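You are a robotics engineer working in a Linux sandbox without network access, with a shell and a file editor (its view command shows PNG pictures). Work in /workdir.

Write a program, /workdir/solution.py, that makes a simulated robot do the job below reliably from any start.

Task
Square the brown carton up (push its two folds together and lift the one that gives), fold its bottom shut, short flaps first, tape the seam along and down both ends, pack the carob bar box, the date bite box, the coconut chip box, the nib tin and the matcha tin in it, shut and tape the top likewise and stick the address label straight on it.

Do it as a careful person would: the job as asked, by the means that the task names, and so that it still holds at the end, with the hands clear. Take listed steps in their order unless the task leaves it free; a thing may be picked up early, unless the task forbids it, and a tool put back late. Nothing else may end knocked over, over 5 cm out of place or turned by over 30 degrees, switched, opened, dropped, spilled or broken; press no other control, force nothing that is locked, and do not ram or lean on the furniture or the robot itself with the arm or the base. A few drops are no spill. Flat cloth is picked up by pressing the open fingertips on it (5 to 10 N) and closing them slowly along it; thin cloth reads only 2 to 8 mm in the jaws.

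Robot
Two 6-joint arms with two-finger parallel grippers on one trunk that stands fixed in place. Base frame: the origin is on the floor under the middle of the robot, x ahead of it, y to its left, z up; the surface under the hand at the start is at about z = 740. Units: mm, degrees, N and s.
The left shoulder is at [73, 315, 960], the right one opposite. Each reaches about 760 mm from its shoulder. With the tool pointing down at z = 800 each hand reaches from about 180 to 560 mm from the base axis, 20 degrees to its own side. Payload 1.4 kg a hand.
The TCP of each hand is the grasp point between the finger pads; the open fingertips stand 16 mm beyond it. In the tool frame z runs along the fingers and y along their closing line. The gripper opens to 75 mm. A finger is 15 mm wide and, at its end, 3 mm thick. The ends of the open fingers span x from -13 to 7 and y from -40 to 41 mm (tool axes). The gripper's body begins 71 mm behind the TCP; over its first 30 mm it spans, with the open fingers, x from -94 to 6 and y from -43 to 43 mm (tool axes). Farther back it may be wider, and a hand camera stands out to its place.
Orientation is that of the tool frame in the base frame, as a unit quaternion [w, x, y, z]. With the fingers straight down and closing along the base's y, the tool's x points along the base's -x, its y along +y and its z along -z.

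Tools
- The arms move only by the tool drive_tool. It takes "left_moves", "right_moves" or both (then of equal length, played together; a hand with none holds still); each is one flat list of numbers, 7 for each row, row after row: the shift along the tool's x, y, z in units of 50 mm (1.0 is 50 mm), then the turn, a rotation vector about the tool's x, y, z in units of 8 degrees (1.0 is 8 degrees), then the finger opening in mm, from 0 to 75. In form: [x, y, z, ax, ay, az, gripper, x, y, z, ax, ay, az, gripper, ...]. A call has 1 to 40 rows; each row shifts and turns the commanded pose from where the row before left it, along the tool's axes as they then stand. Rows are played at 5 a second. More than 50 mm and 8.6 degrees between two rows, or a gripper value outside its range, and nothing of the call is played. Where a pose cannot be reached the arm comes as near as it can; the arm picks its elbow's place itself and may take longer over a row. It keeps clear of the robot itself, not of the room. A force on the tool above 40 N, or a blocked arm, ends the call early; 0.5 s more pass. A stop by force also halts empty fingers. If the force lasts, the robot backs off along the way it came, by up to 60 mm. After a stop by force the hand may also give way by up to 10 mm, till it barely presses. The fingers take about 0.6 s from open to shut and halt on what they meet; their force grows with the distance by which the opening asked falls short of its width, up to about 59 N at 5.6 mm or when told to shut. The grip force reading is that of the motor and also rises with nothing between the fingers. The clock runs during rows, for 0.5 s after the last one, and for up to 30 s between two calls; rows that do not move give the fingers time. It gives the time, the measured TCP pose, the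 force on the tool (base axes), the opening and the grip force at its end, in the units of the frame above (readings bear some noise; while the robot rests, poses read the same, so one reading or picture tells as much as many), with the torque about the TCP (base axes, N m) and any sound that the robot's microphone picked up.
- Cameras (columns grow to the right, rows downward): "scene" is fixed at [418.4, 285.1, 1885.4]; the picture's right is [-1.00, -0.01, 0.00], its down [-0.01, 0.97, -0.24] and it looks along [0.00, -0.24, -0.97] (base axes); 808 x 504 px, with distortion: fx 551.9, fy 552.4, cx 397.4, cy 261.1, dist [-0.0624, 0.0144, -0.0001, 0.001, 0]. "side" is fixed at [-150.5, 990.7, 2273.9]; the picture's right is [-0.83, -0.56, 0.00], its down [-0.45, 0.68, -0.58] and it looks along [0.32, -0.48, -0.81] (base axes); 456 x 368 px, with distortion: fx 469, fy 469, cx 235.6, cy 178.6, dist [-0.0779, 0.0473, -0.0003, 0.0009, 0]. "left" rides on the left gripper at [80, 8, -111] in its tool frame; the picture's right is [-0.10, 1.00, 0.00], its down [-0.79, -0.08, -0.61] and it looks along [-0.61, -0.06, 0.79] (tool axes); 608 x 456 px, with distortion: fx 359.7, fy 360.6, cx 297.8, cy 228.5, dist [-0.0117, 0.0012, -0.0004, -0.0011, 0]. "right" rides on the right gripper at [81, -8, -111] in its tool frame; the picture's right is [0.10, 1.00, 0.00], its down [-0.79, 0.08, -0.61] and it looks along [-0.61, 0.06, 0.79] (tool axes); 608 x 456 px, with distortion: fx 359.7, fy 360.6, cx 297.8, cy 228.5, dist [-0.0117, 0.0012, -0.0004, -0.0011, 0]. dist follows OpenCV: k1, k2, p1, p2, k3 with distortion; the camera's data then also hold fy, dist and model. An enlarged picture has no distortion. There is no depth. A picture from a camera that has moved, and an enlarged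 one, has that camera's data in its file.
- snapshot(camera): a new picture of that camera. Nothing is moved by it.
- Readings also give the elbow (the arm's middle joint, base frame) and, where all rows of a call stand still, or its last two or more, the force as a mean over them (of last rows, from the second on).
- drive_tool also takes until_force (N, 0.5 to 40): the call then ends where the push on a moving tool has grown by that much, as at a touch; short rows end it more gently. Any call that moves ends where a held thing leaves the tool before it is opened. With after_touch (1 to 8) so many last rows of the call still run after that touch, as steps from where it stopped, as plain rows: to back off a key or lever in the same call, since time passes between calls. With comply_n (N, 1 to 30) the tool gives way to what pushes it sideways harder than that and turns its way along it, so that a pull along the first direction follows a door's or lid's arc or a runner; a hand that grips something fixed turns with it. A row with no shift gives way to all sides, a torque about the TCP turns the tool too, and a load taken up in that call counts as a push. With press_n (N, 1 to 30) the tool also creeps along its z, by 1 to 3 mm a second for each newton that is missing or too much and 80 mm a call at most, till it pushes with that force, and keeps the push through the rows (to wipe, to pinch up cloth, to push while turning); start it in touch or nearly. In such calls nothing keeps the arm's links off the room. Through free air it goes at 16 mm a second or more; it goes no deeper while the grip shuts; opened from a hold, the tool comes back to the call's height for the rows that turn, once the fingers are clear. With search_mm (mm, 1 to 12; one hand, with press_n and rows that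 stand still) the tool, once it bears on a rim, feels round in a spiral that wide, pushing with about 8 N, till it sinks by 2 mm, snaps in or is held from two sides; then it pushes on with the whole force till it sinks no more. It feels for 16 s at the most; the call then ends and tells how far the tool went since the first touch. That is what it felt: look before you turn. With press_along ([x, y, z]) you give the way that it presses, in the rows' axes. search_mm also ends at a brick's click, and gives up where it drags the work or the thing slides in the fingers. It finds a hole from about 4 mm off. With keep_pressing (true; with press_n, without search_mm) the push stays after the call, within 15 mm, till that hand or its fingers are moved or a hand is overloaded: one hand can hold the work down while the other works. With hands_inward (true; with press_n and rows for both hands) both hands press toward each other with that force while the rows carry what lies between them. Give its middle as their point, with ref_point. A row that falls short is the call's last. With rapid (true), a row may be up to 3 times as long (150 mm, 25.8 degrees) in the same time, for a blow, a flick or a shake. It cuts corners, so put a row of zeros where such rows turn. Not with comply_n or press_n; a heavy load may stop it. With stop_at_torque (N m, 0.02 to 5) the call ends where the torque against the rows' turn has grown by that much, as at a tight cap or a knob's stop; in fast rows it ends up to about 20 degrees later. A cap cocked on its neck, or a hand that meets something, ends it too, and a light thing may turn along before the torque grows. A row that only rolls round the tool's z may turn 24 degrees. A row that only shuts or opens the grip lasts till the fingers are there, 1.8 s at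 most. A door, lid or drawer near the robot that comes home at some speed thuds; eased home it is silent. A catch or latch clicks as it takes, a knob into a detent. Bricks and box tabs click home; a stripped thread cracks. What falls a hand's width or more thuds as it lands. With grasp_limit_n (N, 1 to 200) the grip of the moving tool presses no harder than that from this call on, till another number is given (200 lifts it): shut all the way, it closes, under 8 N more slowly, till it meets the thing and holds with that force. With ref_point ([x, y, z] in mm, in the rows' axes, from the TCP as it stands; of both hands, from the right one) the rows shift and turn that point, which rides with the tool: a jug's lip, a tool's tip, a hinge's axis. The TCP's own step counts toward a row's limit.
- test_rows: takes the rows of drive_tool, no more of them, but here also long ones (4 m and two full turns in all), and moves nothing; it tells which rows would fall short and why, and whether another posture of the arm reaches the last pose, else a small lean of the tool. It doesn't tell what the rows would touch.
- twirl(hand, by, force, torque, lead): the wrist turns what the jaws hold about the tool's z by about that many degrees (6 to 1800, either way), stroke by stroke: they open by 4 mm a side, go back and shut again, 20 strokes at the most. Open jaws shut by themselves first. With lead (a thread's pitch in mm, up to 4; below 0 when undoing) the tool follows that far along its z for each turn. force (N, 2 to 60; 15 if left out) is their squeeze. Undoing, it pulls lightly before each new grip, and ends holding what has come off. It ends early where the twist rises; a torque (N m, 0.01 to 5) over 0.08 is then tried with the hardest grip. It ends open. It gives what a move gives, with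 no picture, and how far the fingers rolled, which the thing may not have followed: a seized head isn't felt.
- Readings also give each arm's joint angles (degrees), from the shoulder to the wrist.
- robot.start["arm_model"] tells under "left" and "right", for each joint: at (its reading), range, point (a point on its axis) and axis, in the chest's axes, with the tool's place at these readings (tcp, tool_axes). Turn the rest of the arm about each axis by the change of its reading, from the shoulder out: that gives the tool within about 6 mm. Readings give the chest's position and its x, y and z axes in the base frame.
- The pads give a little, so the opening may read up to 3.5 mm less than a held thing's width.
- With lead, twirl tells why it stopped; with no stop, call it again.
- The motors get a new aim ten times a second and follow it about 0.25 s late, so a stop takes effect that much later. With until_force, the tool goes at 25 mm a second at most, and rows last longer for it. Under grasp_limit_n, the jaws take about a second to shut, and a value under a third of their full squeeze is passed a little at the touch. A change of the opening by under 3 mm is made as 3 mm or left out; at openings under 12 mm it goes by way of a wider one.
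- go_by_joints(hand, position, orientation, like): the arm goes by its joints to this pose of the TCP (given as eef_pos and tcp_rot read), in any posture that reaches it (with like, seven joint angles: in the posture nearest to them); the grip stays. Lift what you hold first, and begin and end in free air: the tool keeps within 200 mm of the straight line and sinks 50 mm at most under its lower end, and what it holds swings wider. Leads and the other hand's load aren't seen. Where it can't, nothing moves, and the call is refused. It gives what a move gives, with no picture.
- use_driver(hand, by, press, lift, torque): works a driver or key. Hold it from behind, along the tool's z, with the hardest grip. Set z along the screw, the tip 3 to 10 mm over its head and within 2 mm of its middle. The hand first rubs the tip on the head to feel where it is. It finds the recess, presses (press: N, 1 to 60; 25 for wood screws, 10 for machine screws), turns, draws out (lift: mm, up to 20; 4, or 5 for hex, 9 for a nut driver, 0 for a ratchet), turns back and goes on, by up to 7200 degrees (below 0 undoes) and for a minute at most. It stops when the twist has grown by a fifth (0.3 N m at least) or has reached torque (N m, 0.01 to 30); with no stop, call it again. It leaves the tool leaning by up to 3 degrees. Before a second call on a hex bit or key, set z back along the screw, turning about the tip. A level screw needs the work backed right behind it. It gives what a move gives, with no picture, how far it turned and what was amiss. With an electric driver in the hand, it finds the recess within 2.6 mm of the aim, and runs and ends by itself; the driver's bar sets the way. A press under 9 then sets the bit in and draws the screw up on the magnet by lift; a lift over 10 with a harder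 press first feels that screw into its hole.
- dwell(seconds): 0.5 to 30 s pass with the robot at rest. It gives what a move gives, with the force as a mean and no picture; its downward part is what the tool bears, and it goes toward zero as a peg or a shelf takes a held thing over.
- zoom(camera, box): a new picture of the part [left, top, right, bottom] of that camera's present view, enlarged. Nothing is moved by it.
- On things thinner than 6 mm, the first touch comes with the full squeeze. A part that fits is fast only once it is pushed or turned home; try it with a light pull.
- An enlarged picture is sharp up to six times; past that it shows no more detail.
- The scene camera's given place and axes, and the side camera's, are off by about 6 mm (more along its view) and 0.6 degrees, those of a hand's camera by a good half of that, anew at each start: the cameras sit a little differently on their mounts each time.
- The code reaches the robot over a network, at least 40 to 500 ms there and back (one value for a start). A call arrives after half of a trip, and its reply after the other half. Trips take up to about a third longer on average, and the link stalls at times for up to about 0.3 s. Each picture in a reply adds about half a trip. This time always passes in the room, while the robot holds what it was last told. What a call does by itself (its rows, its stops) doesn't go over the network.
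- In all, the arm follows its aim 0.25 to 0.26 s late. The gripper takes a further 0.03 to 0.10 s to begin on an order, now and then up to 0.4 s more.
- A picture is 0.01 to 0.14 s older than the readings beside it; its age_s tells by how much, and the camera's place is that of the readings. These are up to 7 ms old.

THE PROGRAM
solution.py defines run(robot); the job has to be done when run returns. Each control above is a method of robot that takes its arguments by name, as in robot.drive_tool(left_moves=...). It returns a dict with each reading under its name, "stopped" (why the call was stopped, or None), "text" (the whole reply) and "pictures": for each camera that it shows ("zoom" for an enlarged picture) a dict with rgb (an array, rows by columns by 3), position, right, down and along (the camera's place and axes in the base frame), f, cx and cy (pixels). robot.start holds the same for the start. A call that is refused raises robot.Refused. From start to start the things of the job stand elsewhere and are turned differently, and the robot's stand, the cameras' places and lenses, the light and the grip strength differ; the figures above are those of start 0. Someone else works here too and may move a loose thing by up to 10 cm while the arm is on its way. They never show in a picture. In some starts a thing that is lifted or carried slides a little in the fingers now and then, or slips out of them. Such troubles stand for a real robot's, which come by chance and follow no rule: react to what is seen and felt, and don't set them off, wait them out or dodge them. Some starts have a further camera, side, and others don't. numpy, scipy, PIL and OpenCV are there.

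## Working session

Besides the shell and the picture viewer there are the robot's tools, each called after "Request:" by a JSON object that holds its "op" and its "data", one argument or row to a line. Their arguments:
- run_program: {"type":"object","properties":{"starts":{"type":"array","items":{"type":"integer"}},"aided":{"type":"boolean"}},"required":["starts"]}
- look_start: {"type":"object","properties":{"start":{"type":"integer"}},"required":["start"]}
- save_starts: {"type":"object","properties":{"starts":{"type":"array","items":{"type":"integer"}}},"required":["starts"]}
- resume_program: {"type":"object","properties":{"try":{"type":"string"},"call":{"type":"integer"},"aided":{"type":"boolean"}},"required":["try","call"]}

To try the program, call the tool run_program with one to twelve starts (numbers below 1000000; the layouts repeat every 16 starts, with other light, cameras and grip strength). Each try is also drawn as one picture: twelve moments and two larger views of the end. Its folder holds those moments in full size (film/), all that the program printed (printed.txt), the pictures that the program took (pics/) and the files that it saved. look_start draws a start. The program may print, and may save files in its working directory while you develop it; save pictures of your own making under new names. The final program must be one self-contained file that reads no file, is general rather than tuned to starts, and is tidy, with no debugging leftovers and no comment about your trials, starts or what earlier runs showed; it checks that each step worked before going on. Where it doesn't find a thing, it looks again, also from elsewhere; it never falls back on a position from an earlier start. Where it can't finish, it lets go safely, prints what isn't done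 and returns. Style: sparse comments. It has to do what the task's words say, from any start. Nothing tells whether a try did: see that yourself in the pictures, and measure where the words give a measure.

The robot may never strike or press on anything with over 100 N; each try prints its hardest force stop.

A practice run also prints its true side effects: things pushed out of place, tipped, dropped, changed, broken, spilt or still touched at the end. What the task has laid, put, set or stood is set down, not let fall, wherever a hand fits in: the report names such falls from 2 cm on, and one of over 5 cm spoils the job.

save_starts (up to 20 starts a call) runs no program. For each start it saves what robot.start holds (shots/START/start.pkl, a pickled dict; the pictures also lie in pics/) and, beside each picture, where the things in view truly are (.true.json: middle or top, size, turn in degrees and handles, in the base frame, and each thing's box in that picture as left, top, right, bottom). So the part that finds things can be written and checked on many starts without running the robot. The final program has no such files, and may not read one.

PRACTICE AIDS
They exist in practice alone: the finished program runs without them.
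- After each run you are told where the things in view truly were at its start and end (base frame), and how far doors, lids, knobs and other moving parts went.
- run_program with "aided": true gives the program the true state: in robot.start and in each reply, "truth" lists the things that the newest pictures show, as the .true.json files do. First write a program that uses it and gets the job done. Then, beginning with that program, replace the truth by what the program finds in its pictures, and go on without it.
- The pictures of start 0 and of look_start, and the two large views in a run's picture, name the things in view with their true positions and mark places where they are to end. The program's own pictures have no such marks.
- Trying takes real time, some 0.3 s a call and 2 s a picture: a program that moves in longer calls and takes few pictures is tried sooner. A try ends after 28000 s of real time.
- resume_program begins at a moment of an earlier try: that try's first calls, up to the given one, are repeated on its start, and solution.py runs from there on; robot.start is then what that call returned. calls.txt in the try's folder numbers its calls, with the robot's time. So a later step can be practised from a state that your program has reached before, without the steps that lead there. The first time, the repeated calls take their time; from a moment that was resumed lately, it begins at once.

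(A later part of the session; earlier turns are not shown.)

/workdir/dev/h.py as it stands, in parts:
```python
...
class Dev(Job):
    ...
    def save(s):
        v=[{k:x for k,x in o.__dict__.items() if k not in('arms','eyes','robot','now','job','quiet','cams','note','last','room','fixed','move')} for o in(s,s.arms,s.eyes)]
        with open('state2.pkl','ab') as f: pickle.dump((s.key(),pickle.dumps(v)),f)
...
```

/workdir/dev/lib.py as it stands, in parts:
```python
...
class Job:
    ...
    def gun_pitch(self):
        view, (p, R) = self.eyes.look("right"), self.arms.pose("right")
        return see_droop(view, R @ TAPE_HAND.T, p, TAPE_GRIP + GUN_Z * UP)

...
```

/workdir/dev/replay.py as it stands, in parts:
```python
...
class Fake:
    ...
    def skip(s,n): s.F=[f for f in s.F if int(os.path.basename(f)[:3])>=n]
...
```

View /workdir/runs/182_start170/film.png

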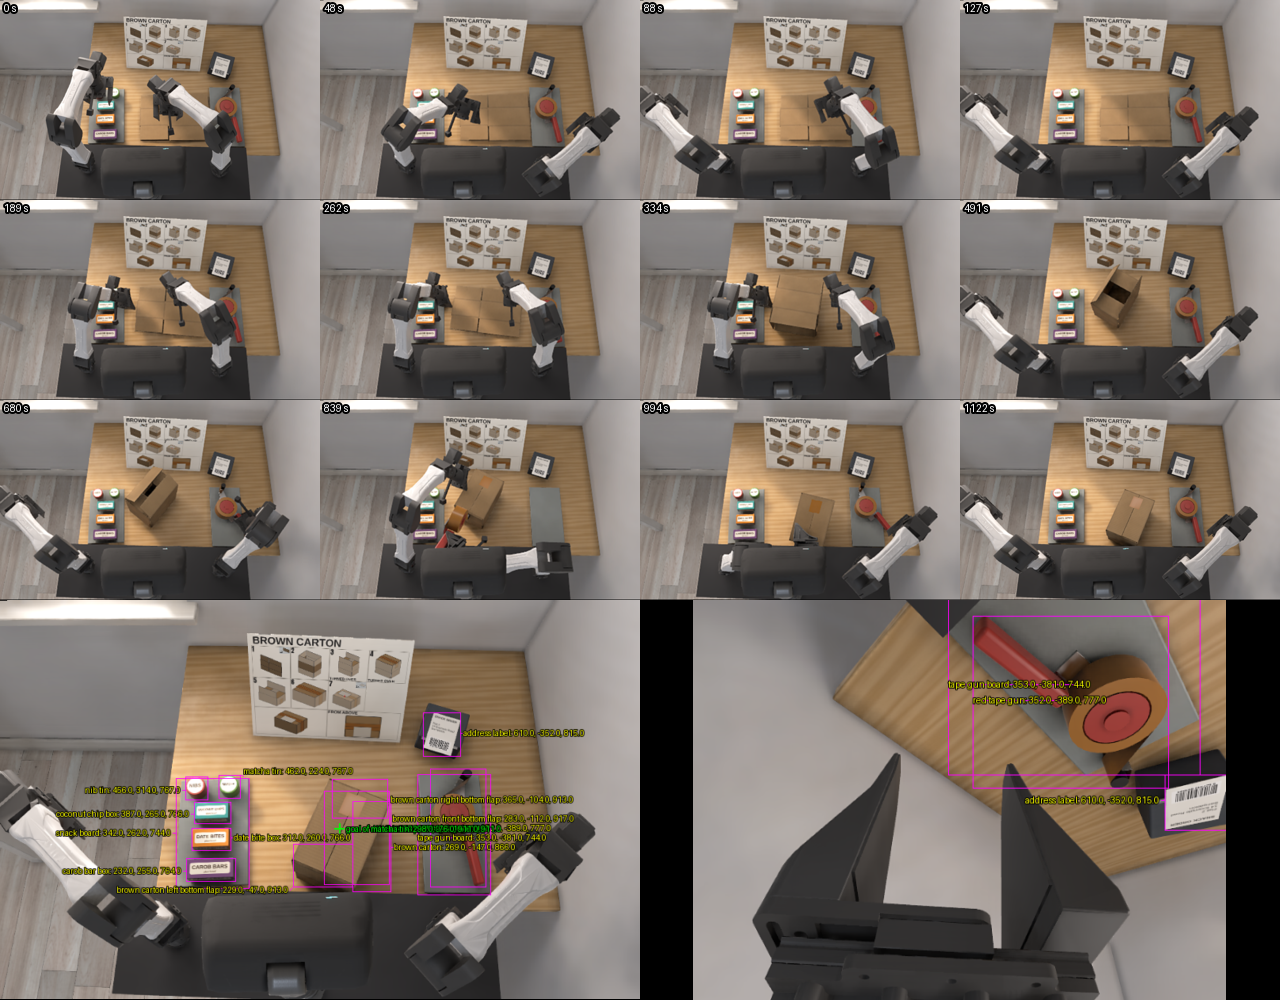

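View /workdir/runs/182_start177/film.png

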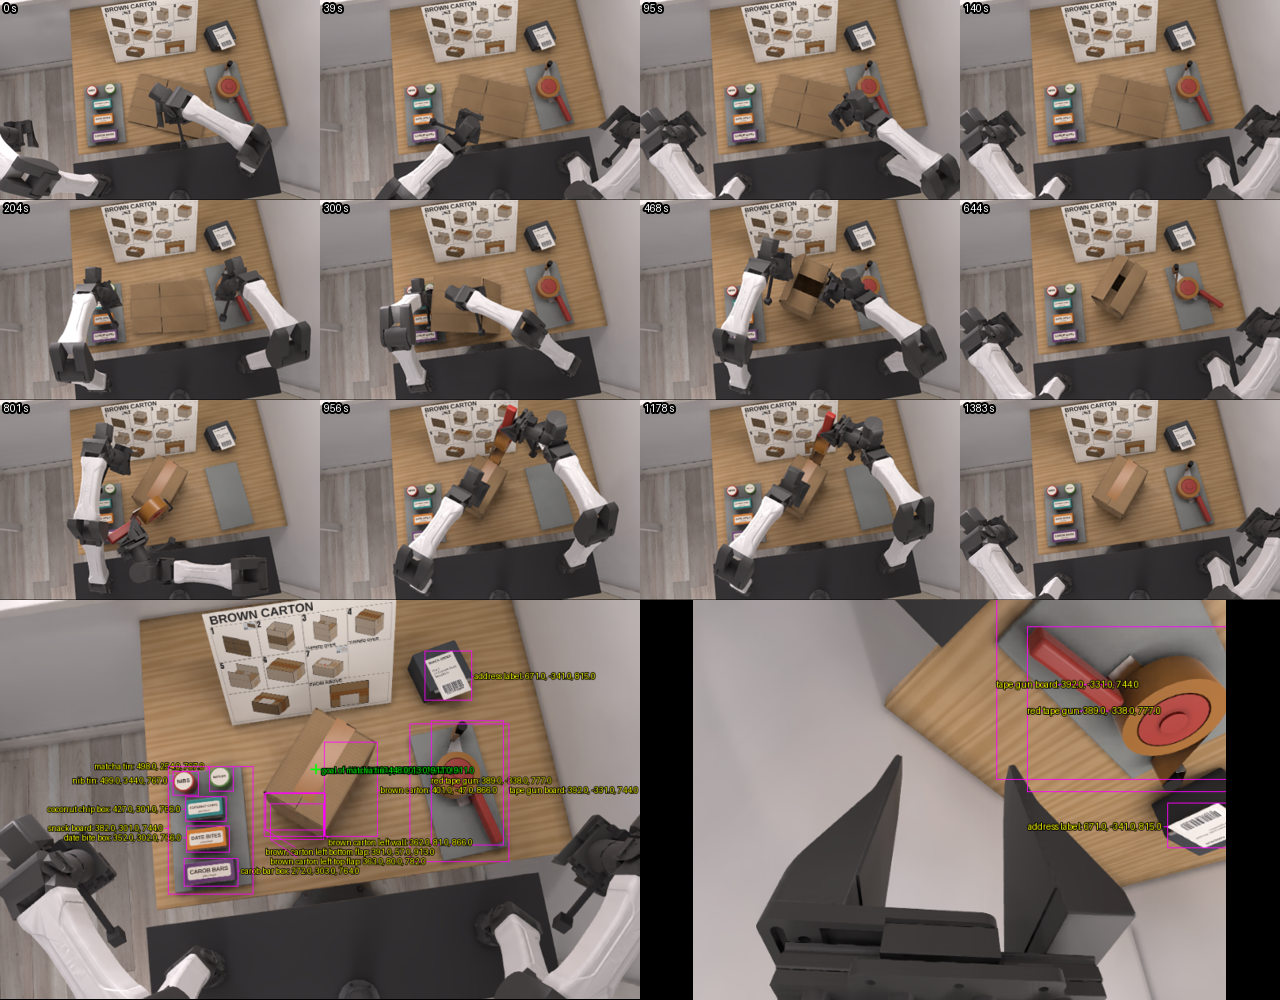

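```bash
cd /workdir; sed -n 760,860p src/d_steps.py; grep -n "^def tape_share" -A22 src/c2_eyes.py; grep -n "^def fit_shut" -A16 src/c2_eyes.py; grep -n "def see_box" -A22 src/d_steps.py; python - <<'E'
from PIL import Image, ImageDraw
F=[f'runs/182_start170/pics/{n}.png' for n in '322_right 337_right 355_zoom 368_zoom 378_right 393_right 451_zoom 469_zoom 481_zoom 495_zoom'.split()]+[f'runs/182_start177/pics/{n}.png' for n in '303_right 318_right 337_zoom 363_right 427_zoom 428_zoom 429_zoom 523_zoom 615_zoom 616_zoom'.split()]
W=Image.new('RGB',(5*380,4*300))
for i,f in enumerate(F):
    im=Image.open(f).convert('RGB');im.thumbnail((380,300));ImageDraw.Draw(im).text((3,3),f[14:17]+' '+f.split('/')[-1],fill='yellow');W.paste(im,(i%5*380,i//5*300))
W.save('/tmp/m.png')
E
awk '$1+0>=290 && $1+0<=420' runs/182_start170/calls.txt | cut -c1-150 | head -140
```

```text
        loose = arms.offset["right"]
        y, z = roll((-122, -67, 10), force=(3, 0), contact=1, speed=4, hold=3)
        roll((y, -67, 10), force=(8, 0), contact=1)
        for height in (-50, -33, -17):
            y, z = roll((y - 3, height, 10), force=(7.5, 0), contact=1, speed=4)
        wall, arms.offset["right"] = y - 4, loose
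        for height in range(-9, 46, 6):
            y, z = roll((wall + np.clip(height + 5, 0, 10), height, 10), force=(1.5, 0), gain=0, speed=3)
            if y > wall + 10 and z > -5:
                break
        else:
            raise Trouble("the roller did not get over the near edge")
        y, top = roll((max(y, wall + 22), z + 2, 10), force=(1, 0), gain=0, speed=3, hold=0)
        y, top = roll((y + 8, 7, 10), force=(2, -7), contact=2, speed=3)
        for along, tilt in ((wall + 62, 6), (wall + 96, 0)):
            y, top = roll((along, top, tilt), force=(1, -7), contact=2, speed=6, spin=3)
        self.hold_aside()
        for along, tilt in ((-5, -10), (20, -22), (45, -35), (75, -50), (wall + 226, -57)):
            y, top = roll((along, top, tilt), force=(0, -7), contact=2, speed=6, spin=3)
        for along in wall + np.arange(233, 280, 6):
            y, z = roll((along, top - 2, -57), force=(0, -4), gain=0, speed=3)
            if z < top - 9:
                break
        else:
            raise Trouble("the roller did not get over the far edge")
        y, z = roll((y - 2, top - 28, -57), force=(-3, -1), contact=1, speed=3)
        for depth in (34, 54, 74):
            y, z = roll((y + 3, top - depth, -57), force=(-7.5, 0), contact=1, speed=4)
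        del arms.sounds[:]
        for tilt in (-50, -43, -36, -29, -22):
            roll((y + 4, top - 74, tilt), force=(-5, 0), gain=0, spin=3, hold=1)
            if "snap" in arms.sounds:
                break
        else:
            raise Trouble("the tape did not tear off")
        roll((y + 30, top - 66, tilt), (y + 30, top - 40, -25), gain=0, speed=12, hold=0)

    def holds_gun(self):
        return self.arms.grip["right"] == 0 and 17 < self.arms.width("right") < 27

    def leave_seam(self):
        """Takes the left hand off the carton and the gun, from wherever it is, back to its place."""
        arms, box = self.arms, self.box
        arms.untrim()
        if np.linalg.norm(arms.tip("left") - box.at(0, 0, self.top)) < 150:
            if 1.2 < arms.width("left") < 8:  # a flap has sprung up between the fingers
                arms.fingers("left", 30)
            arms.shift("left", box.axes @ V(15, 0, 25), speed=6, hold=0, push=FREE["left"])
            arms.shift("left", box.axes @ V(40, 20, 30), hold=0)
        if not self.holds_gun():
            raise Trouble("the tape gun slipped out")
        y, z = self.roller_at()
        if z < 50 and abs(y) < 180:
            away = np.sign(y) * max(abs(y), 150) if z < 10 else y
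            arms.shift("right", box.axes @ V(0, away - y, max(0, min(10, z))), speed=8, hold=0, push=4 * UP)
            arms.shift("right", ((70 if y > -100 else 35) - z) * UP, speed=12, hold=0)
        if y > -170:
            arms.go("right", self.with_gun(0, 85, -10) if y > -100 else self.with_gun(-135, 250 - self.top, -5), hold=0)
        arms.go("right", self.at_gun(self.gun, TAPE_GRIP, TAPE_HAND, 150), by_joints=True, hold=0, push=4 * UP)
        arms.park("left")
        self.lay_gun(self.gun, TAPE_GRIP, TAPE_HAND, 105)

    def tape_seam(self, leeway):
        try:
            self.hold_shut()
            self.run_tape(leeway)
            return True
        except Trouble as trouble:
            self.note("FAILED", "run_tape", str(trouble)[:90])
            return False
        finally:
            self.attempt(self.leave_seam)

    def tape(self):
        for leeway in (3, 4, 6, 45):
            self.place(self.tape_at, 25, 8)
            self.take_gun()
            if self.tape_seam(leeway):
                self.box, taped = self.eyes.shut(self.box, self.top)
                if taped:
                    return
            self.see_box()
        raise Trouble("the tape did not hold")

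    def clamped(self, place, y, z, gap=-2):
        return {h: place.tip(s * (78.5 + gap), y, z, CLAMP_HAND[h], 0) for h, s in SIDE.items()}

    def clamp(self, y, z, force):
        """Holds the carton between the fingertips of both hands, on its long walls."""
        arms, box = self.arms, self.box
        arms.move(**both(self.clamped(box, y, z + 130, 50)), by_joints=True, hold=0)
        arms.move(**both(self.clamped(box, y, z + 15, 30)), speed=20, hold=0)
        arms.move(**both(self.clamped(box, y, z, 14)), speed=8)
        arms.settle(*SIDE, times=2)
        arms.move(**both(self.clamped(box, y, z)), speed=4, hold=0)
        arms.move(push={h: -s * force * box.axes[:, 0] for h, s in SIDE.items()}, ramp=4, hold=4)

    def unclamp(self, place, y, z):
        arms = self.arms
        arms.move(**both(self.clamped(place, y, z, 3)), push=FREE, ramp=4, hold=3)
        arms.untrim()
233:def tape_share(view, box, top):
234-    """Along what share of the seam tape shows: a band that is unlike the card beside it, and no dark gap."""
235-    spots = V(*[[box.at(x, y, top) for x in (-55, -48, -8, -4, 0, 4, 8, 48, 55)] for y in range(-96, 97, 4)])
236-    pixels = view.project(spots)
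237-    colour, seen = view.sample(view.colour, pixels), view.sample(view.open, pixels).min(1) > 0.5
238-    change = colour[:, 2:7] - np.median(colour[:, [0, 1, 7, 8]], axis=1)[:, None]
239-    taped = (np.linalg.norm(change.mean(1) * V(0.6, 1, 1), axis=1) > 0.045) & (change[..., 0].min(1) > -0.4)
240-    taped &= np.abs(colour[:, 1, 0] - colour[:, 7, 0]) < 0.2
241-    return taped[seen].sum() / max(seen.sum(), 25)
242-
243-
244-def sight_flat(view, flat):
245-    """Finds the flat carton in a hand's picture; gives its points, and the picture's lines that they lie on."""
246-    ends = flat.origin + FLAT_ENDS @ flat.axes.T
247-
248-    def model(n):
249-        return view.position + ((ends - view.position) @ view.axes - n[3:]) @ from_rotvec(n[:3]) @ view.axes.T
250-
251-    n, still = np.zeros(6), (0, 1)
252-    n += Match(view, model, FLAT_WIDTHS, n, 90).best(grid((11, 0.5), (11, 0.5), (9, 1), still, still, still), 3)
253-    n += Match(view, model, FLAT_WIDTHS, n, 30).best(grid((1.5, 0.3), (1.5, 0.3), (2, 0.5), still, still, (24, 4)), 2)
254-    rough = np.r_[n[:3], 0, 0, 0]
255-    for sigmas in ((6, 5, 4, 4, 3), (4, 3, 2.5, 2, 2), (2, 2, 1.5, 1.5)):
224:def fit_shut(view, guess, radius, top):
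225-    fits = []
226-    for shear in (0, -4, 4):
227-        solid = Solid(view, lambda shear: shut(top, shear), guess, [shear])
228-        solid.locate(radius, 18)
229-        fits.append(solid.refine([2]))
230-    return max(fits, key=lambda fit: fit[1])
231-
232-
233-def tape_share(view, box, top):
234-    """Along what share of the seam tape shows: a band that is unlike the card beside it, and no dark gap."""
235-    spots = V(*[[box.at(x, y, top) for x in (-55, -48, -8, -4, 0, 4, 8, 48, 55)] for y in range(-96, 97, 4)])
236-    pixels = view.project(spots)
237-    colour, seen = view.sample(view.colour, pixels), view.sample(view.open, pixels).min(1) > 0.5
238-    change = colour[:, 2:7] - np.median(colour[:, [0, 1, 7, 8]], axis=1)[:, None]
239-    taped = (np.linalg.norm(change.mean(1) * V(0.6, 1, 1), axis=1) > 0.045) & (change[..., 0].min(1) > -0.4)
240-    taped &= np.abs(colour[:, 1, 0] - colour[:, 7, 0]) < 0.2
198:    def see_box(self, guess=None, flaps=None):
199-        """The flaps are taken to stand as expected, or else as they last did."""
200-        likely = [self.flaps] if flaps is None else [V(*flaps), self.flaps]
201-        self.box, _, self.flaps = self.eyes.box(guess or self.box, self.top, likely)
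202-
203-    def slide(self, start, end, spots, force):
204-        """Slides the flat carton's middle from start to end under fingertips that stand off it by spots."""
205-        arms = self.arms
206-
207-        def tips(k, up):
208-            middle, turn = start.towards(end, k).at(0, 0, 9 + up), rz((k - 0.5) * (end.yaw - start.yaw))
209-            return {h: poking(h, middle + turn @ spot) for h, spot in spots.items()}
210-
211-        arms.move(**both(tips(0, 110)), by_joints=True, hold=0)
212-        arms.move(**both(tips(0, 25)), hold=0)
213-        arms.move(**both(tips(0, 3)), speed=6, hold=0)
214-        arms.move(push={h: -force * UP for h in spots})
215-        way = {h: tips(1, 0)[h][0] - tips(0, 0)[h][0] for h in spots}
216-        push = {h: 2.8 * w / max(np.linalg.norm(w), 10) - 0.9 * force * UP for h, w in way.items()}
217-        arms.move(**both(*[tips(k, 3) for k in np.linspace(0, 1, 7)[1:]]), speed=7, push=push, hold=3)
218-        for _ in range(2):
219-            for h in spots:
220-                arms.trim(h, [UP], 0.8)
290 644.3 s drive_tool
291 646.0 s drive_tool
292 647.6 s drive_tool
293 647.8 s snapshot
294 651.5 s drive_tool
295 652.6 s drive_tool
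296 653.7 s drive_tool
297 655.3 s drive_tool
298 656.6 s drive_tool
299 663.7 s drive_tool
300 667.3 s drive_tool
301 668.2 s go_by_joints
302 670.3 s drive_tool
303 671.4 s drive_tool
304 672.6 s drive_tool
305 677.9 s drive_tool
306 680.4 s drive_tool
307 681.9 s drive_tool
308 685.5 s drive_tool
309 686.4 s go_by_joints
310 686.6 s zoom
311 689.4 s zoom
312 705.3 s drive_tool
313 707.5 s drive_tool
314 708.6 s drive_tool
315 710.5 s drive_tool
316 713.1 s drive_tool
317 714.2 s drive_tool
318 716.5 s drive_tool
319 718.6 s drive_tool
320 723.2 s drive_tool
321 724.1 s go_by_joints
322 724.3 s zoom
323 727.9 s zoom
324 730.4 s test_rows
325 730.6 s test_rows
326 734.4 s drive_tool
327 736.1 s drive_tool
328 737.1 s drive_tool
329 737.3 s snapshot
330 741.9 s drive_tool
331 743.5 s drive_tool
332 743.7 s snapshot
333 747.4 s drive_tool
334 748.9 s drive_tool
335 753.0 s drive_tool
336 754.6 s drive_tool
337 755.7 s drive_tool
338 757.1 s drive_tool
339 758.4 s drive_tool
340 759.6 s drive_tool
341 760.9 s drive_tool
342 762.0 s drive_tool
343 768.7 s drive_tool
344 770.3 s drive_tool
345 772.1 s drive_tool
346 772.3 s snapshot
347 776.0 s drive_tool
348 777.9 s drive_tool
349 780.0 s drive_tool
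350 781.5 s drive_tool
351 783.6 s drive_tool
352 785.7 s drive_tool
353 787.8 s drive_tool
354 789.4 s drive_tool
355 791.1 s drive_tool
356 792.8 s drive_tool
357 794.6 s drive_tool
358 796.1 s drive_tool
359 797.8 s drive_tool
360 800.5 s drive_tool
361 802.9 s drive_tool
362 805.8 s drive_tool
363 807.7 s drive_tool
364 811.1 s drive_tool
365 812.2 s drive_tool
366 813.6 s drive_tool
367 815.2 s drive_tool
368 818.3 s drive_tool
369 821.6 s drive_tool
370 824.9 s drive_tool
371 828.6 s drive_tool
372 831.3 s drive_tool
373 833.0 s drive_tool
374 834.5 s drive_tool
375 835.9 s drive_tool
376 839.0 s drive_tool
377 840.5 s drive_tool
378 842.8 s drive_tool
379 845.1 s drive_tool
380 846.7 s drive_tool
381 848.2 s drive_tool
382 849.7 s drive_tool
383 851.3 s drive_tool
384 852.8 s drive_tool
385 854.5 s drive_tool
386 855.7 s drive_tool
387 858.0 s drive_tool
388 860.7 s drive_tool
389 863.0 s drive_tool
390 869.9 s drive_tool
391 873.3 s drive_tool
392 874.2 s go_by_joints
393 876.2 s drive_tool
394 877.3 s drive_tool
395 878.4 s drive_tool
396 883.7 s drive_tool
397 886.2 s drive_tool
398 887.7 s drive_tool
399 891.4 s drive_tool
400 892.3 s go_by_joints
401 892.4 s zoom
402 895.6 s zoom
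403 920.7 s drive_tool
404 921.6 s go_by_joints
405 922.9 s drive_tool
406 923.8 s go_by_joints
407 925.7 s drive_tool
408 926.6 s go_by_joints
409 928.1 s drive_tool
410 929.0 s go_by_joints
411 930.1 s drive_tool
412 931.8 s drive_tool
413 933.3 s drive_tool
414 935.4 s drive_tool
415 943.2 s drive_tool
416 944.1 s go_by_joints
417 945.0 s go_by_joints
418 945.2 s zoom
419 958.2 s zoom
420 994.3 s drive_tool
```

View /tmp/m.png

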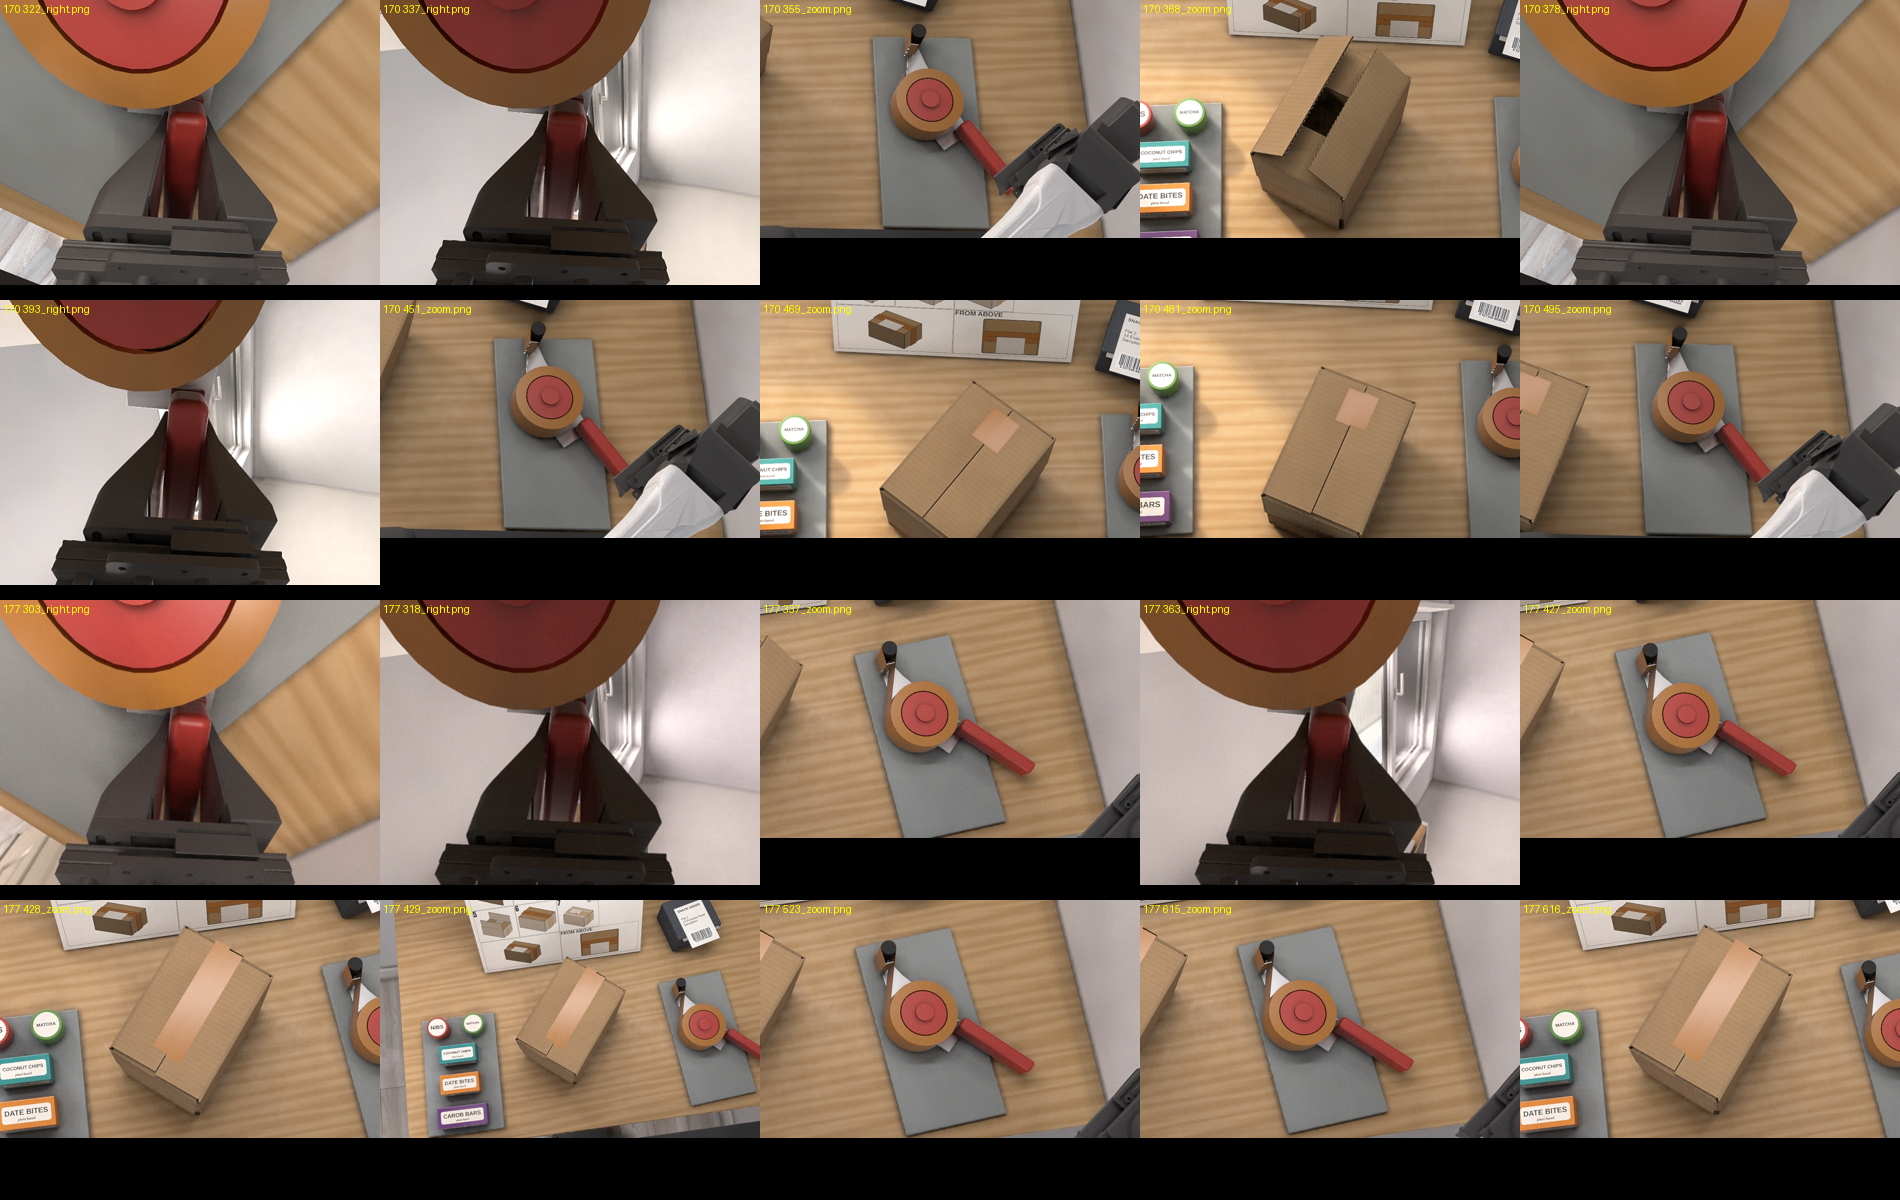

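```bash
cd /workdir; grep -n "^def see_droop" -A30 src/c2_eyes.py; python - <<'E'
from PIL import Image, ImageDraw
import glob
print(sorted(glob.glob('runs/182_start177/film/*')))
for run in ('182_start177','182_start170','182_start176'):
    L=[l.split() for l in open(f'runs/{run}/calls.txt') if l.split()[0].isdigit()]
    for i,l in enumerate(L):
        if l[3]=='snapshot' and int(l[0])>200 and all(m[3]=='drive_tool' for m in L[i+1:i+30]) and len(L)>i+60:
            print(run,l[0],l[1],' '.join(f"{float(b[1])-float(a[1]):.1f}{'' if b[3]=='drive_tool' else b[3][0]}" for a,b in zip(L[i:i+56],L[i+1:i+57])))
F=[f'runs/182_start177/pics/{n}.png' for n in '428_zoom 524_zoom 616_zoom'.split()]+sorted(glob.glob('runs/182_start177/film/*.png'))[8:11]
W=Image.new('RGB',(3*660,2*440))
for i,f in enumerate(F):
    im=Image.open(f).convert('RGB');im.thumbnail((660,440));W.paste(im,(i%3*660,i//3*440))
W.save('/tmp/m.png')
E
cd dev; cat > dr.py <<'E'
from replay import *
for run,ns in (('182_start170',(322,337,378,393)),('182_start177',(303,318,348,363,440,455,536,550))):
    for n in ns:
        r=Fake(run);j=Dev(r);r.skip(n);print(run,n,np.round(j.gun_pitch(),1))
E
timeout 60 python dr.py 2>&1 | tail -14
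```

```text
39:def see_droop(view, gun_axes, grip, pivot):
40-    """Degrees by which a held gun's nose has sunk about the grip; pivot is that point in the gun's frame."""
41-    eye, axes, red = (view.position - grip) @ gun_axes, gun_axes.T @ view.axes, view.hue(RED, 0.3, 0.35)
42-
43-    def score(angle):
44-        view.position, view.axes = TABLE * UP + pivot + ry(-angle) @ eye, ry(-angle) @ axes
45-        return HUB.search(view, red, Place(0, 0, 0), 18, [0], 0.8)[1]
46-
47-    return max(range(-14, 41), key=score)
48-
49-
50-def hull(mask, size):
51-    """The convex hull of those parts of a mask that are at least so wide; everything, if there are none."""
52-    solid = cv2.morphologyEx(mask.astype(np.uint8), cv2.MORPH_OPEN, np.ones((size, size)))
53-    return cv2.fillConvexPoly(solid, cv2.convexHull(cv2.findNonZero(solid)), 1) if solid.any() else solid + 1
54-
55-
56-def see_board(view, pattern, guess, radius):
57-    """Only what lies within the table's outline counts, as a board may overhang a floor that is as grey."""
58-    view.open *= hull(view.brown, 9)
59-    return pattern.find(view, 1 - view.brown.astype(np.float32), guess, radius, 20)
60-
61-
62-def see_label(view, guess, radius, height=FEEDER):
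63-    """The label's x points from its overhanging end to the feeder."""
64-    light = cv2.morphologyEx(view.colour[..., 0], cv2.MORPH_CLOSE, np.ones((int(4 * view.scale(guess.origin)) | 1,) * 2))
65-    level = np.median(light[view.brown]) if view.brown.any() else np.median(light)
66-    white = np.clip((light - level + 0.5) / 0.6, 0, 1) * np.clip((0.8 * view.wood - np.abs(view.colour[..., 1])) / 0.12, 0, 1)
67-    pattern = Pattern([block((-57, 57), (-38, 38), [height])], border=12)
68-    place, score = pattern.find(view, white.astype(np.float32), guess, radius, 90 if radius > 60 else 20)
69-    away = heading(place.origin - shoulder("right"))
['runs/182_start177/film/00_0s.png', 'runs/182_start177/film/01_39s.png', 'runs/182_start177/film/02_95s.png', 'runs/182_start177/film/03_140s.png', 'runs/182_start177/film/04_204s.png', 'runs/182_start177/film/05_300s.png', 'runs/182_start177/film/06_468s.png', 'runs/182_start177/film/07_644s.png', 'runs/182_start177/film/08_801s.png', 'runs/182_start177/film/09_956s.png', 'runs/182_start177/film/10_1178s.png', 'runs/182_start177/film/11_1383s.png']
182_start170 346 772.3 3.7 1.9 2.1 1.5 2.1 2.1 2.1 1.6 1.7 1.7 1.8 1.5 1.7 2.7 2.4 2.9 1.9 3.4 1.1 1.4 1.6 3.1 3.3 3.3 3.7 2.7 1.7 1.5 1.4 3.1 1.5 2.3 2.3 1.6 1.5 1.5 1.6 1.5 1.7 1.2 2.3 2.7 2.3 6.9 3.4 0.9g 2.0 1.1 1.1 5.3 2.5 1.5 3.7 0.9g 0.1z 3.2z
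182_start176 241 519.4 3.7 1.9 2.1 1.3 2.1 2.1 2.1 1.7 1.7 1.7 1.7 1.7 2.7 2.3 2.9 1.9 3.5 1.1 1.5 1.5 2.9 3.3 3.3 3.7 2.7 1.7 1.7 2.9 1.5 2.3 2.3 1.5 1.5 1.5 2.3 1.7 1.0 0.9 2.7 2.1 6.7 3.5 0.9g 2.1 1.1 1.1 5.3 2.1 1.5 3.6 1.1g 0.2z 2.8z 4.9 1.9 1.7
182_start176 532 1181.5 4.2 1.9 2.1 1.3 2.1 2.1 2.0 1.7 1.7 1.7 1.7 1.6 1.7 2.9 2.1 2.9 1.9 3.5 1.1 1.5 1.5 3.1 3.3 3.3 3.8 2.7 1.7 1.5 2.9 1.5 2.3 2.3 1.5 1.5 1.5 2.2 1.9 1.1 0.9 2.7 2.1 6.3 3.5 0.9g 2.1 1.1 1.1 5.3 2.1 1.7 4.0 0.9g 0.1z 2.5z 0.6z 2.7t
182_start170 322 -2
182_start170 337 -5
182_start170 378 -4
182_start170 393 -1
182_start177 303 -7
182_start177 318 -8
182_start177 348 -8
182_start177 363 -8
182_start177 440 -6
182_start177 455 -9
182_start177 536 -6
182_start177 550 -8
```

View /tmp/m.png

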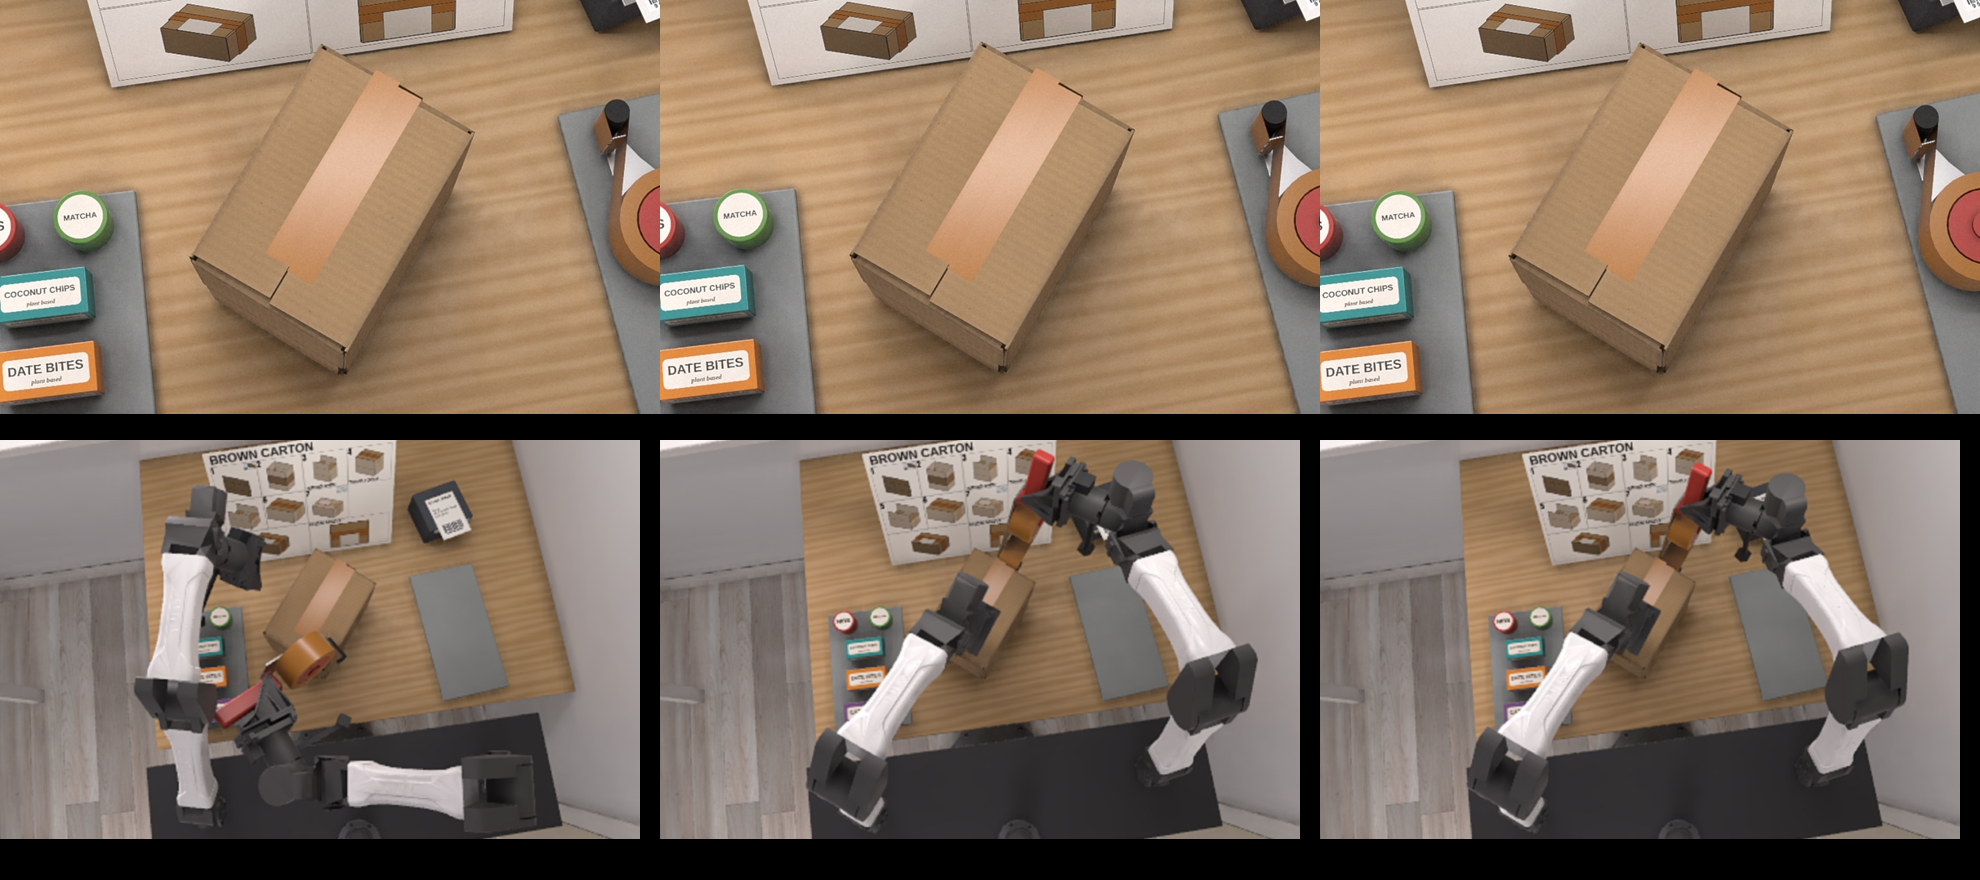

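```bash
cd /workdir; python - <<'E'
for run in ('182_start177',):
    L=[l.split() for l in open(f'runs/{run}/calls.txt') if l.split()[0].isdigit()]
    for i,l in enumerate(L):
        if l[3]=='snapshot' and int(l[0])>200 and all(m[3]=='drive_tool' for m in L[i+1:i+7]) and all(m[3]!='snapshot' for m in L[i-4:i]) and len(L)>i+60:
            print(run,l[0],l[1],' '.join(f"{float(b[1])-float(a[1]):.1f}{'' if b[3]=='drive_tool' else b[3][0]}" for a,b in zip(L[i:i+64],L[i+1:i+65])))
E
grep -v "^[0-9]* [0-9.]* s [a-z_]*$" runs/182_start177/calls.txt | head -20; sed -n 1,400p src/b_arms.py | grep -n "def move" -A95
```

```text
182_start177 239 533.6 5.2 2.0 1.9 2.6 1.2 1.1 2.2 2.2 1.5 3.6 0.9g 0.3z 2.4z 2.5t 0.3t 3.5 1.8 1.1 0.3s 4.8 1.8 0.2s 4.0 1.6 3.8 1.7 1.2 1.5 1.4 1.3 1.4 1.2 6.8 1.7 1.8 0.2s 4.0 1.1 1.2 1.8 1.3 6.9 3.4 0.9g 2.2 1.2 1.1 5.4 1.8 1.5 3.6 1.0g 0.2z 2.9z 12.3z 2.9t 0.3t 3.6 1.8 1.1 0.3s 4.7 1.8 0.2s
182_start177 275 606.6 4.0 1.1 1.2 1.8 1.3 6.9 3.4 0.9g 2.2 1.2 1.1 5.4 1.8 1.5 3.6 1.0g 0.2z 2.9z 12.3z 2.9t 0.3t 3.6 1.8 1.1 0.3s 4.7 1.8 0.2s 4.5 1.6 3.6 1.7 1.2 1.6 1.3 1.4 1.4 1.2 7.0 1.8 1.7 0.3s 4.0 2.0 2.1 1.4 2.2 2.1 2.2 1.8 1.7 1.8 1.8 1.5 1.6 1.8 3.0 2.3 3.0 2.0 3.5 1.2 1.6 1.5
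182_start177 317 707.4 4.0 2.0 2.1 1.4 2.2 2.1 2.2 1.8 1.7 1.8 1.8 1.5 1.6 1.8 3.0 2.3 3.0 2.0 3.5 1.2 1.6 1.5 3.0 3.4 3.4 3.8 3.0 1.2 1.0g 1.1g 4.4 1.5 1.6 1.5 1.6 1.6 0.9 1.1g 1.0g 6.7 1.5 1.8 1.2 1.1 1.4 1.0g 2.6 1.0g 2.7 6.7 3.1 1.0g 2.1 1.2 1.2 5.3 2.2 1.6 3.6 0.9g 0.3z 3.3z 17.8z 25.5z
182_start177 404 932.6 4.6 2.0 2.1 1.4 2.2 2.1 2.2 1.8 1.8 1.7 1.8 1.6 1.6 1.7 3.0 2.6 3.0 1.9 3.6 1.4 1.5 1.6 2.9 3.4 3.4 3.8 2.8 1.4 1.0g 1.0g 4.2 1.6 1.6 1.5 1.6 1.5 1.0 1.0g 1.1g 6.0 1.0g 1.0g 6.3 1.0g 1.1g 5.9 1.0g 0.9g 1.8 1.1 1.2 1.8 2.5 6.6 3.0 1.0g 2.1 1.2 1.1 5.4 1.8 1.5 3.6 1.0g
182_start177 495 1163.9 4.0 1.9 2.2 1.4 2.1 2.2 2.2 1.8 1.7 1.8 1.8 1.5 1.6 1.8 3.0 2.3 3.0 2.0 3.5 1.2 1.5 1.6 3.0 3.4 3.4 3.8 2.8 1.3 1.1g 1.0g 4.2 1.6 1.5 1.6 1.6 1.5 1.0 1.0g 1.1g 5.8 1.0g 1.1g 6.8 1.8 1.1 1.2 1.8 1.0g 2.3 1.0g 2.8 6.6 3.0 0.9g 2.2 1.2 1.1 5.4 1.7 1.6 3.6 0.9g 0.3z 3.0z
129:    def move(self, left=None, right=None, speed=30, spin=6, hold=2, push=None, ramp=3, by_joints=False, again=True, **options):
130-        """Speed and spin are per row; push gives each hand a force or wrench, reached over ramp rows and kept."""
131-        paths = {h: path for h, path in (("left", left), ("right", right)) if path}
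132-        push = push or {}
133-        paths.update({h: [STAY] for h in push if h not in paths})
134-        poses = self.interpolate(paths, speed, spin, by_joints)
135-        poses += poses[-1:] * hold
136-        for h in paths:
137-            if margin(h, [poses[-1][h]]) < -25:
138-                raise Trouble(f"the {h} hand cannot reach there")
139-        before, sent, rows = dict(self.wrench), dict(self.sent), []
140-        self.wrench.update({h: np.r_[w, np.zeros(6)][:6] for h, w in push.items()})
141-        joints, wanted = {h: self.build[h].joints(*self.aim[h]) for h in paths}, {h: self.wrench[h] for h in paths}
142-        for i, step in enumerate(poses):
143-            goal, n, k = {}, 1, min(1, (i + 1) / min(ramp, len(poses)))
144-            for h in paths:
145-                q = self.build[h].joints(*step[h][:2])
146-                self.sense[h], joints[h] = np.clip(self.sense[h] + (q - joints[h]) / 0.12, -1, 1), q
147-                p, R = goal[h] = self.command(h, q, self.sense[h], (1 - k) * before[h] + k * self.wrench[h])
148-                n = max(n, int(np.linalg.norm(p - sent[h][0]) / 49) + 1,
149-                        int(np.linalg.norm(rotvec(sent[h][1].T @ R)) / 8.4) + 1)
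150-            for rest in range(n, 0, -1):
151-                row = {"step": i}
152-                for h, (p, R) in goal.items():
153-                    shift, turn = (p - sent[h][0]) / rest, rotvec(sent[h][1].T @ R) / rest
154-                    row[h] = np.round(np.r_[sent[h][1].T @ shift / 50, turn / 8, step[h][2]], 7).tolist()
155-                    sent[h] = (sent[h][0] + shift, sent[h][1] @ from_rotvec(turn))
156-                rows.append(row)
157-        for i in range(0, len(rows), 40):
158-            part = rows[i:i + 40]
159-            reply = self.call("drive_tool", **{h + "_moves": sum((row[h] for row in part), []) for h in paths}, **options)
160-            self.grip.update({h: part[-1][h][6] for h in paths})
161-            self.holding -= {h for h in paths if self.grip[h]}
162-            stop = reply["stopped"] or ""
163-            short = [float(x) for pair in re.findall(r"short by ([\d.]+) mm and ([\d.]+)", reply["text"]) for x in pair]
164-            if stop or short:
165-                self.regain(paths)
166-                harmless = "held thing left" in stop and not any(f"({h} hand)" in stop for h in self.holding)
167-                if (stop and not harmless) or max(short, default=0) > 22:
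168-                    raise Trouble(stop or "a pose was out of reach")
169-                if again:
170-                    rest = both(*poses[part[-1]["step"]:])
171-                    self.move(**rest, speed=speed, spin=spin, push=wanted, again=False, **options)
172-                return
173-        self.sent = sent
174-        self.aim.update({h: poses[-1][h][:2] for h in paths})
175-
176-    def go(self, hand, *waypoints, push=None, **options):
177-        self.move(**{hand: list(waypoints) or [STAY]}, push=None if push is None else {hand: push}, **options)
178-
179-    def shift(self, hand, by, **options):
180-        self.go(hand, (self.aim[hand][0] + by, None, None), **options)
181-
182-    def fingers(self, hand, opening, hold=3, **options):
183-        self.go(hand, (None, None, opening), hold=hold, **options)
184-
185-    def grasp(self, hand, limit=200, hold=3):
186-        self.fingers(hand, 0, hold, grasp_limit_n=limit)
187-        self.holding.add(hand)
188-
189-    def trim(self, hand, held=(), gain=0.7, lever=V(0, 0, 0)):
190-        """Offsets the joints against the pose error, except in the directions in which the lever's end is held."""
191-        (p, R), (p0, R0) = self.pose(hand), self.aim[hand]
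192-        error = np.r_[(p0 - p) / 1000, rad(rotvec(R0 @ R.T))]
193-        for normal in held:
194-            error[:3] -= normal * (normal @ (error[:3] + np.cross(error[3:], lever / 1000)))
195-        change = deg(np.linalg.solve(jacobian(hand, ik(hand, p0, R0)[0]), error))
196-        self.offset[hand] = np.clip(self.offset[hand] + gain * change, -8, 8)
197-
198-    def settle(self, *hands, times=1):
199-        for _ in range(times):
200-            for h in hands:
201-                self.trim(h)
202-            self.move(**{h: [STAY] for h in hands}, hold=1)
203-
204-    def untrim(self, *hands):
205-        for h in hands or SIDE:
206-            self.offset[h] = np.zeros(6)
207-
208-    def park(self, *hands):
209-        """Takes hands that are in free air out of the cameras' way."""
210-        self.untrim(*hands)
211-        hands = hands or tuple(SIDE)
212-        self.move(**{h: [(*self.rest[h], None)] for h in hands},
213-                  speed=40, spin=8, hold=0, by_joints=True, push={h: FREE[h] for h in hands})
214-        for h in hands:
215-            self.by_joints(h, *self.aim[h])
```

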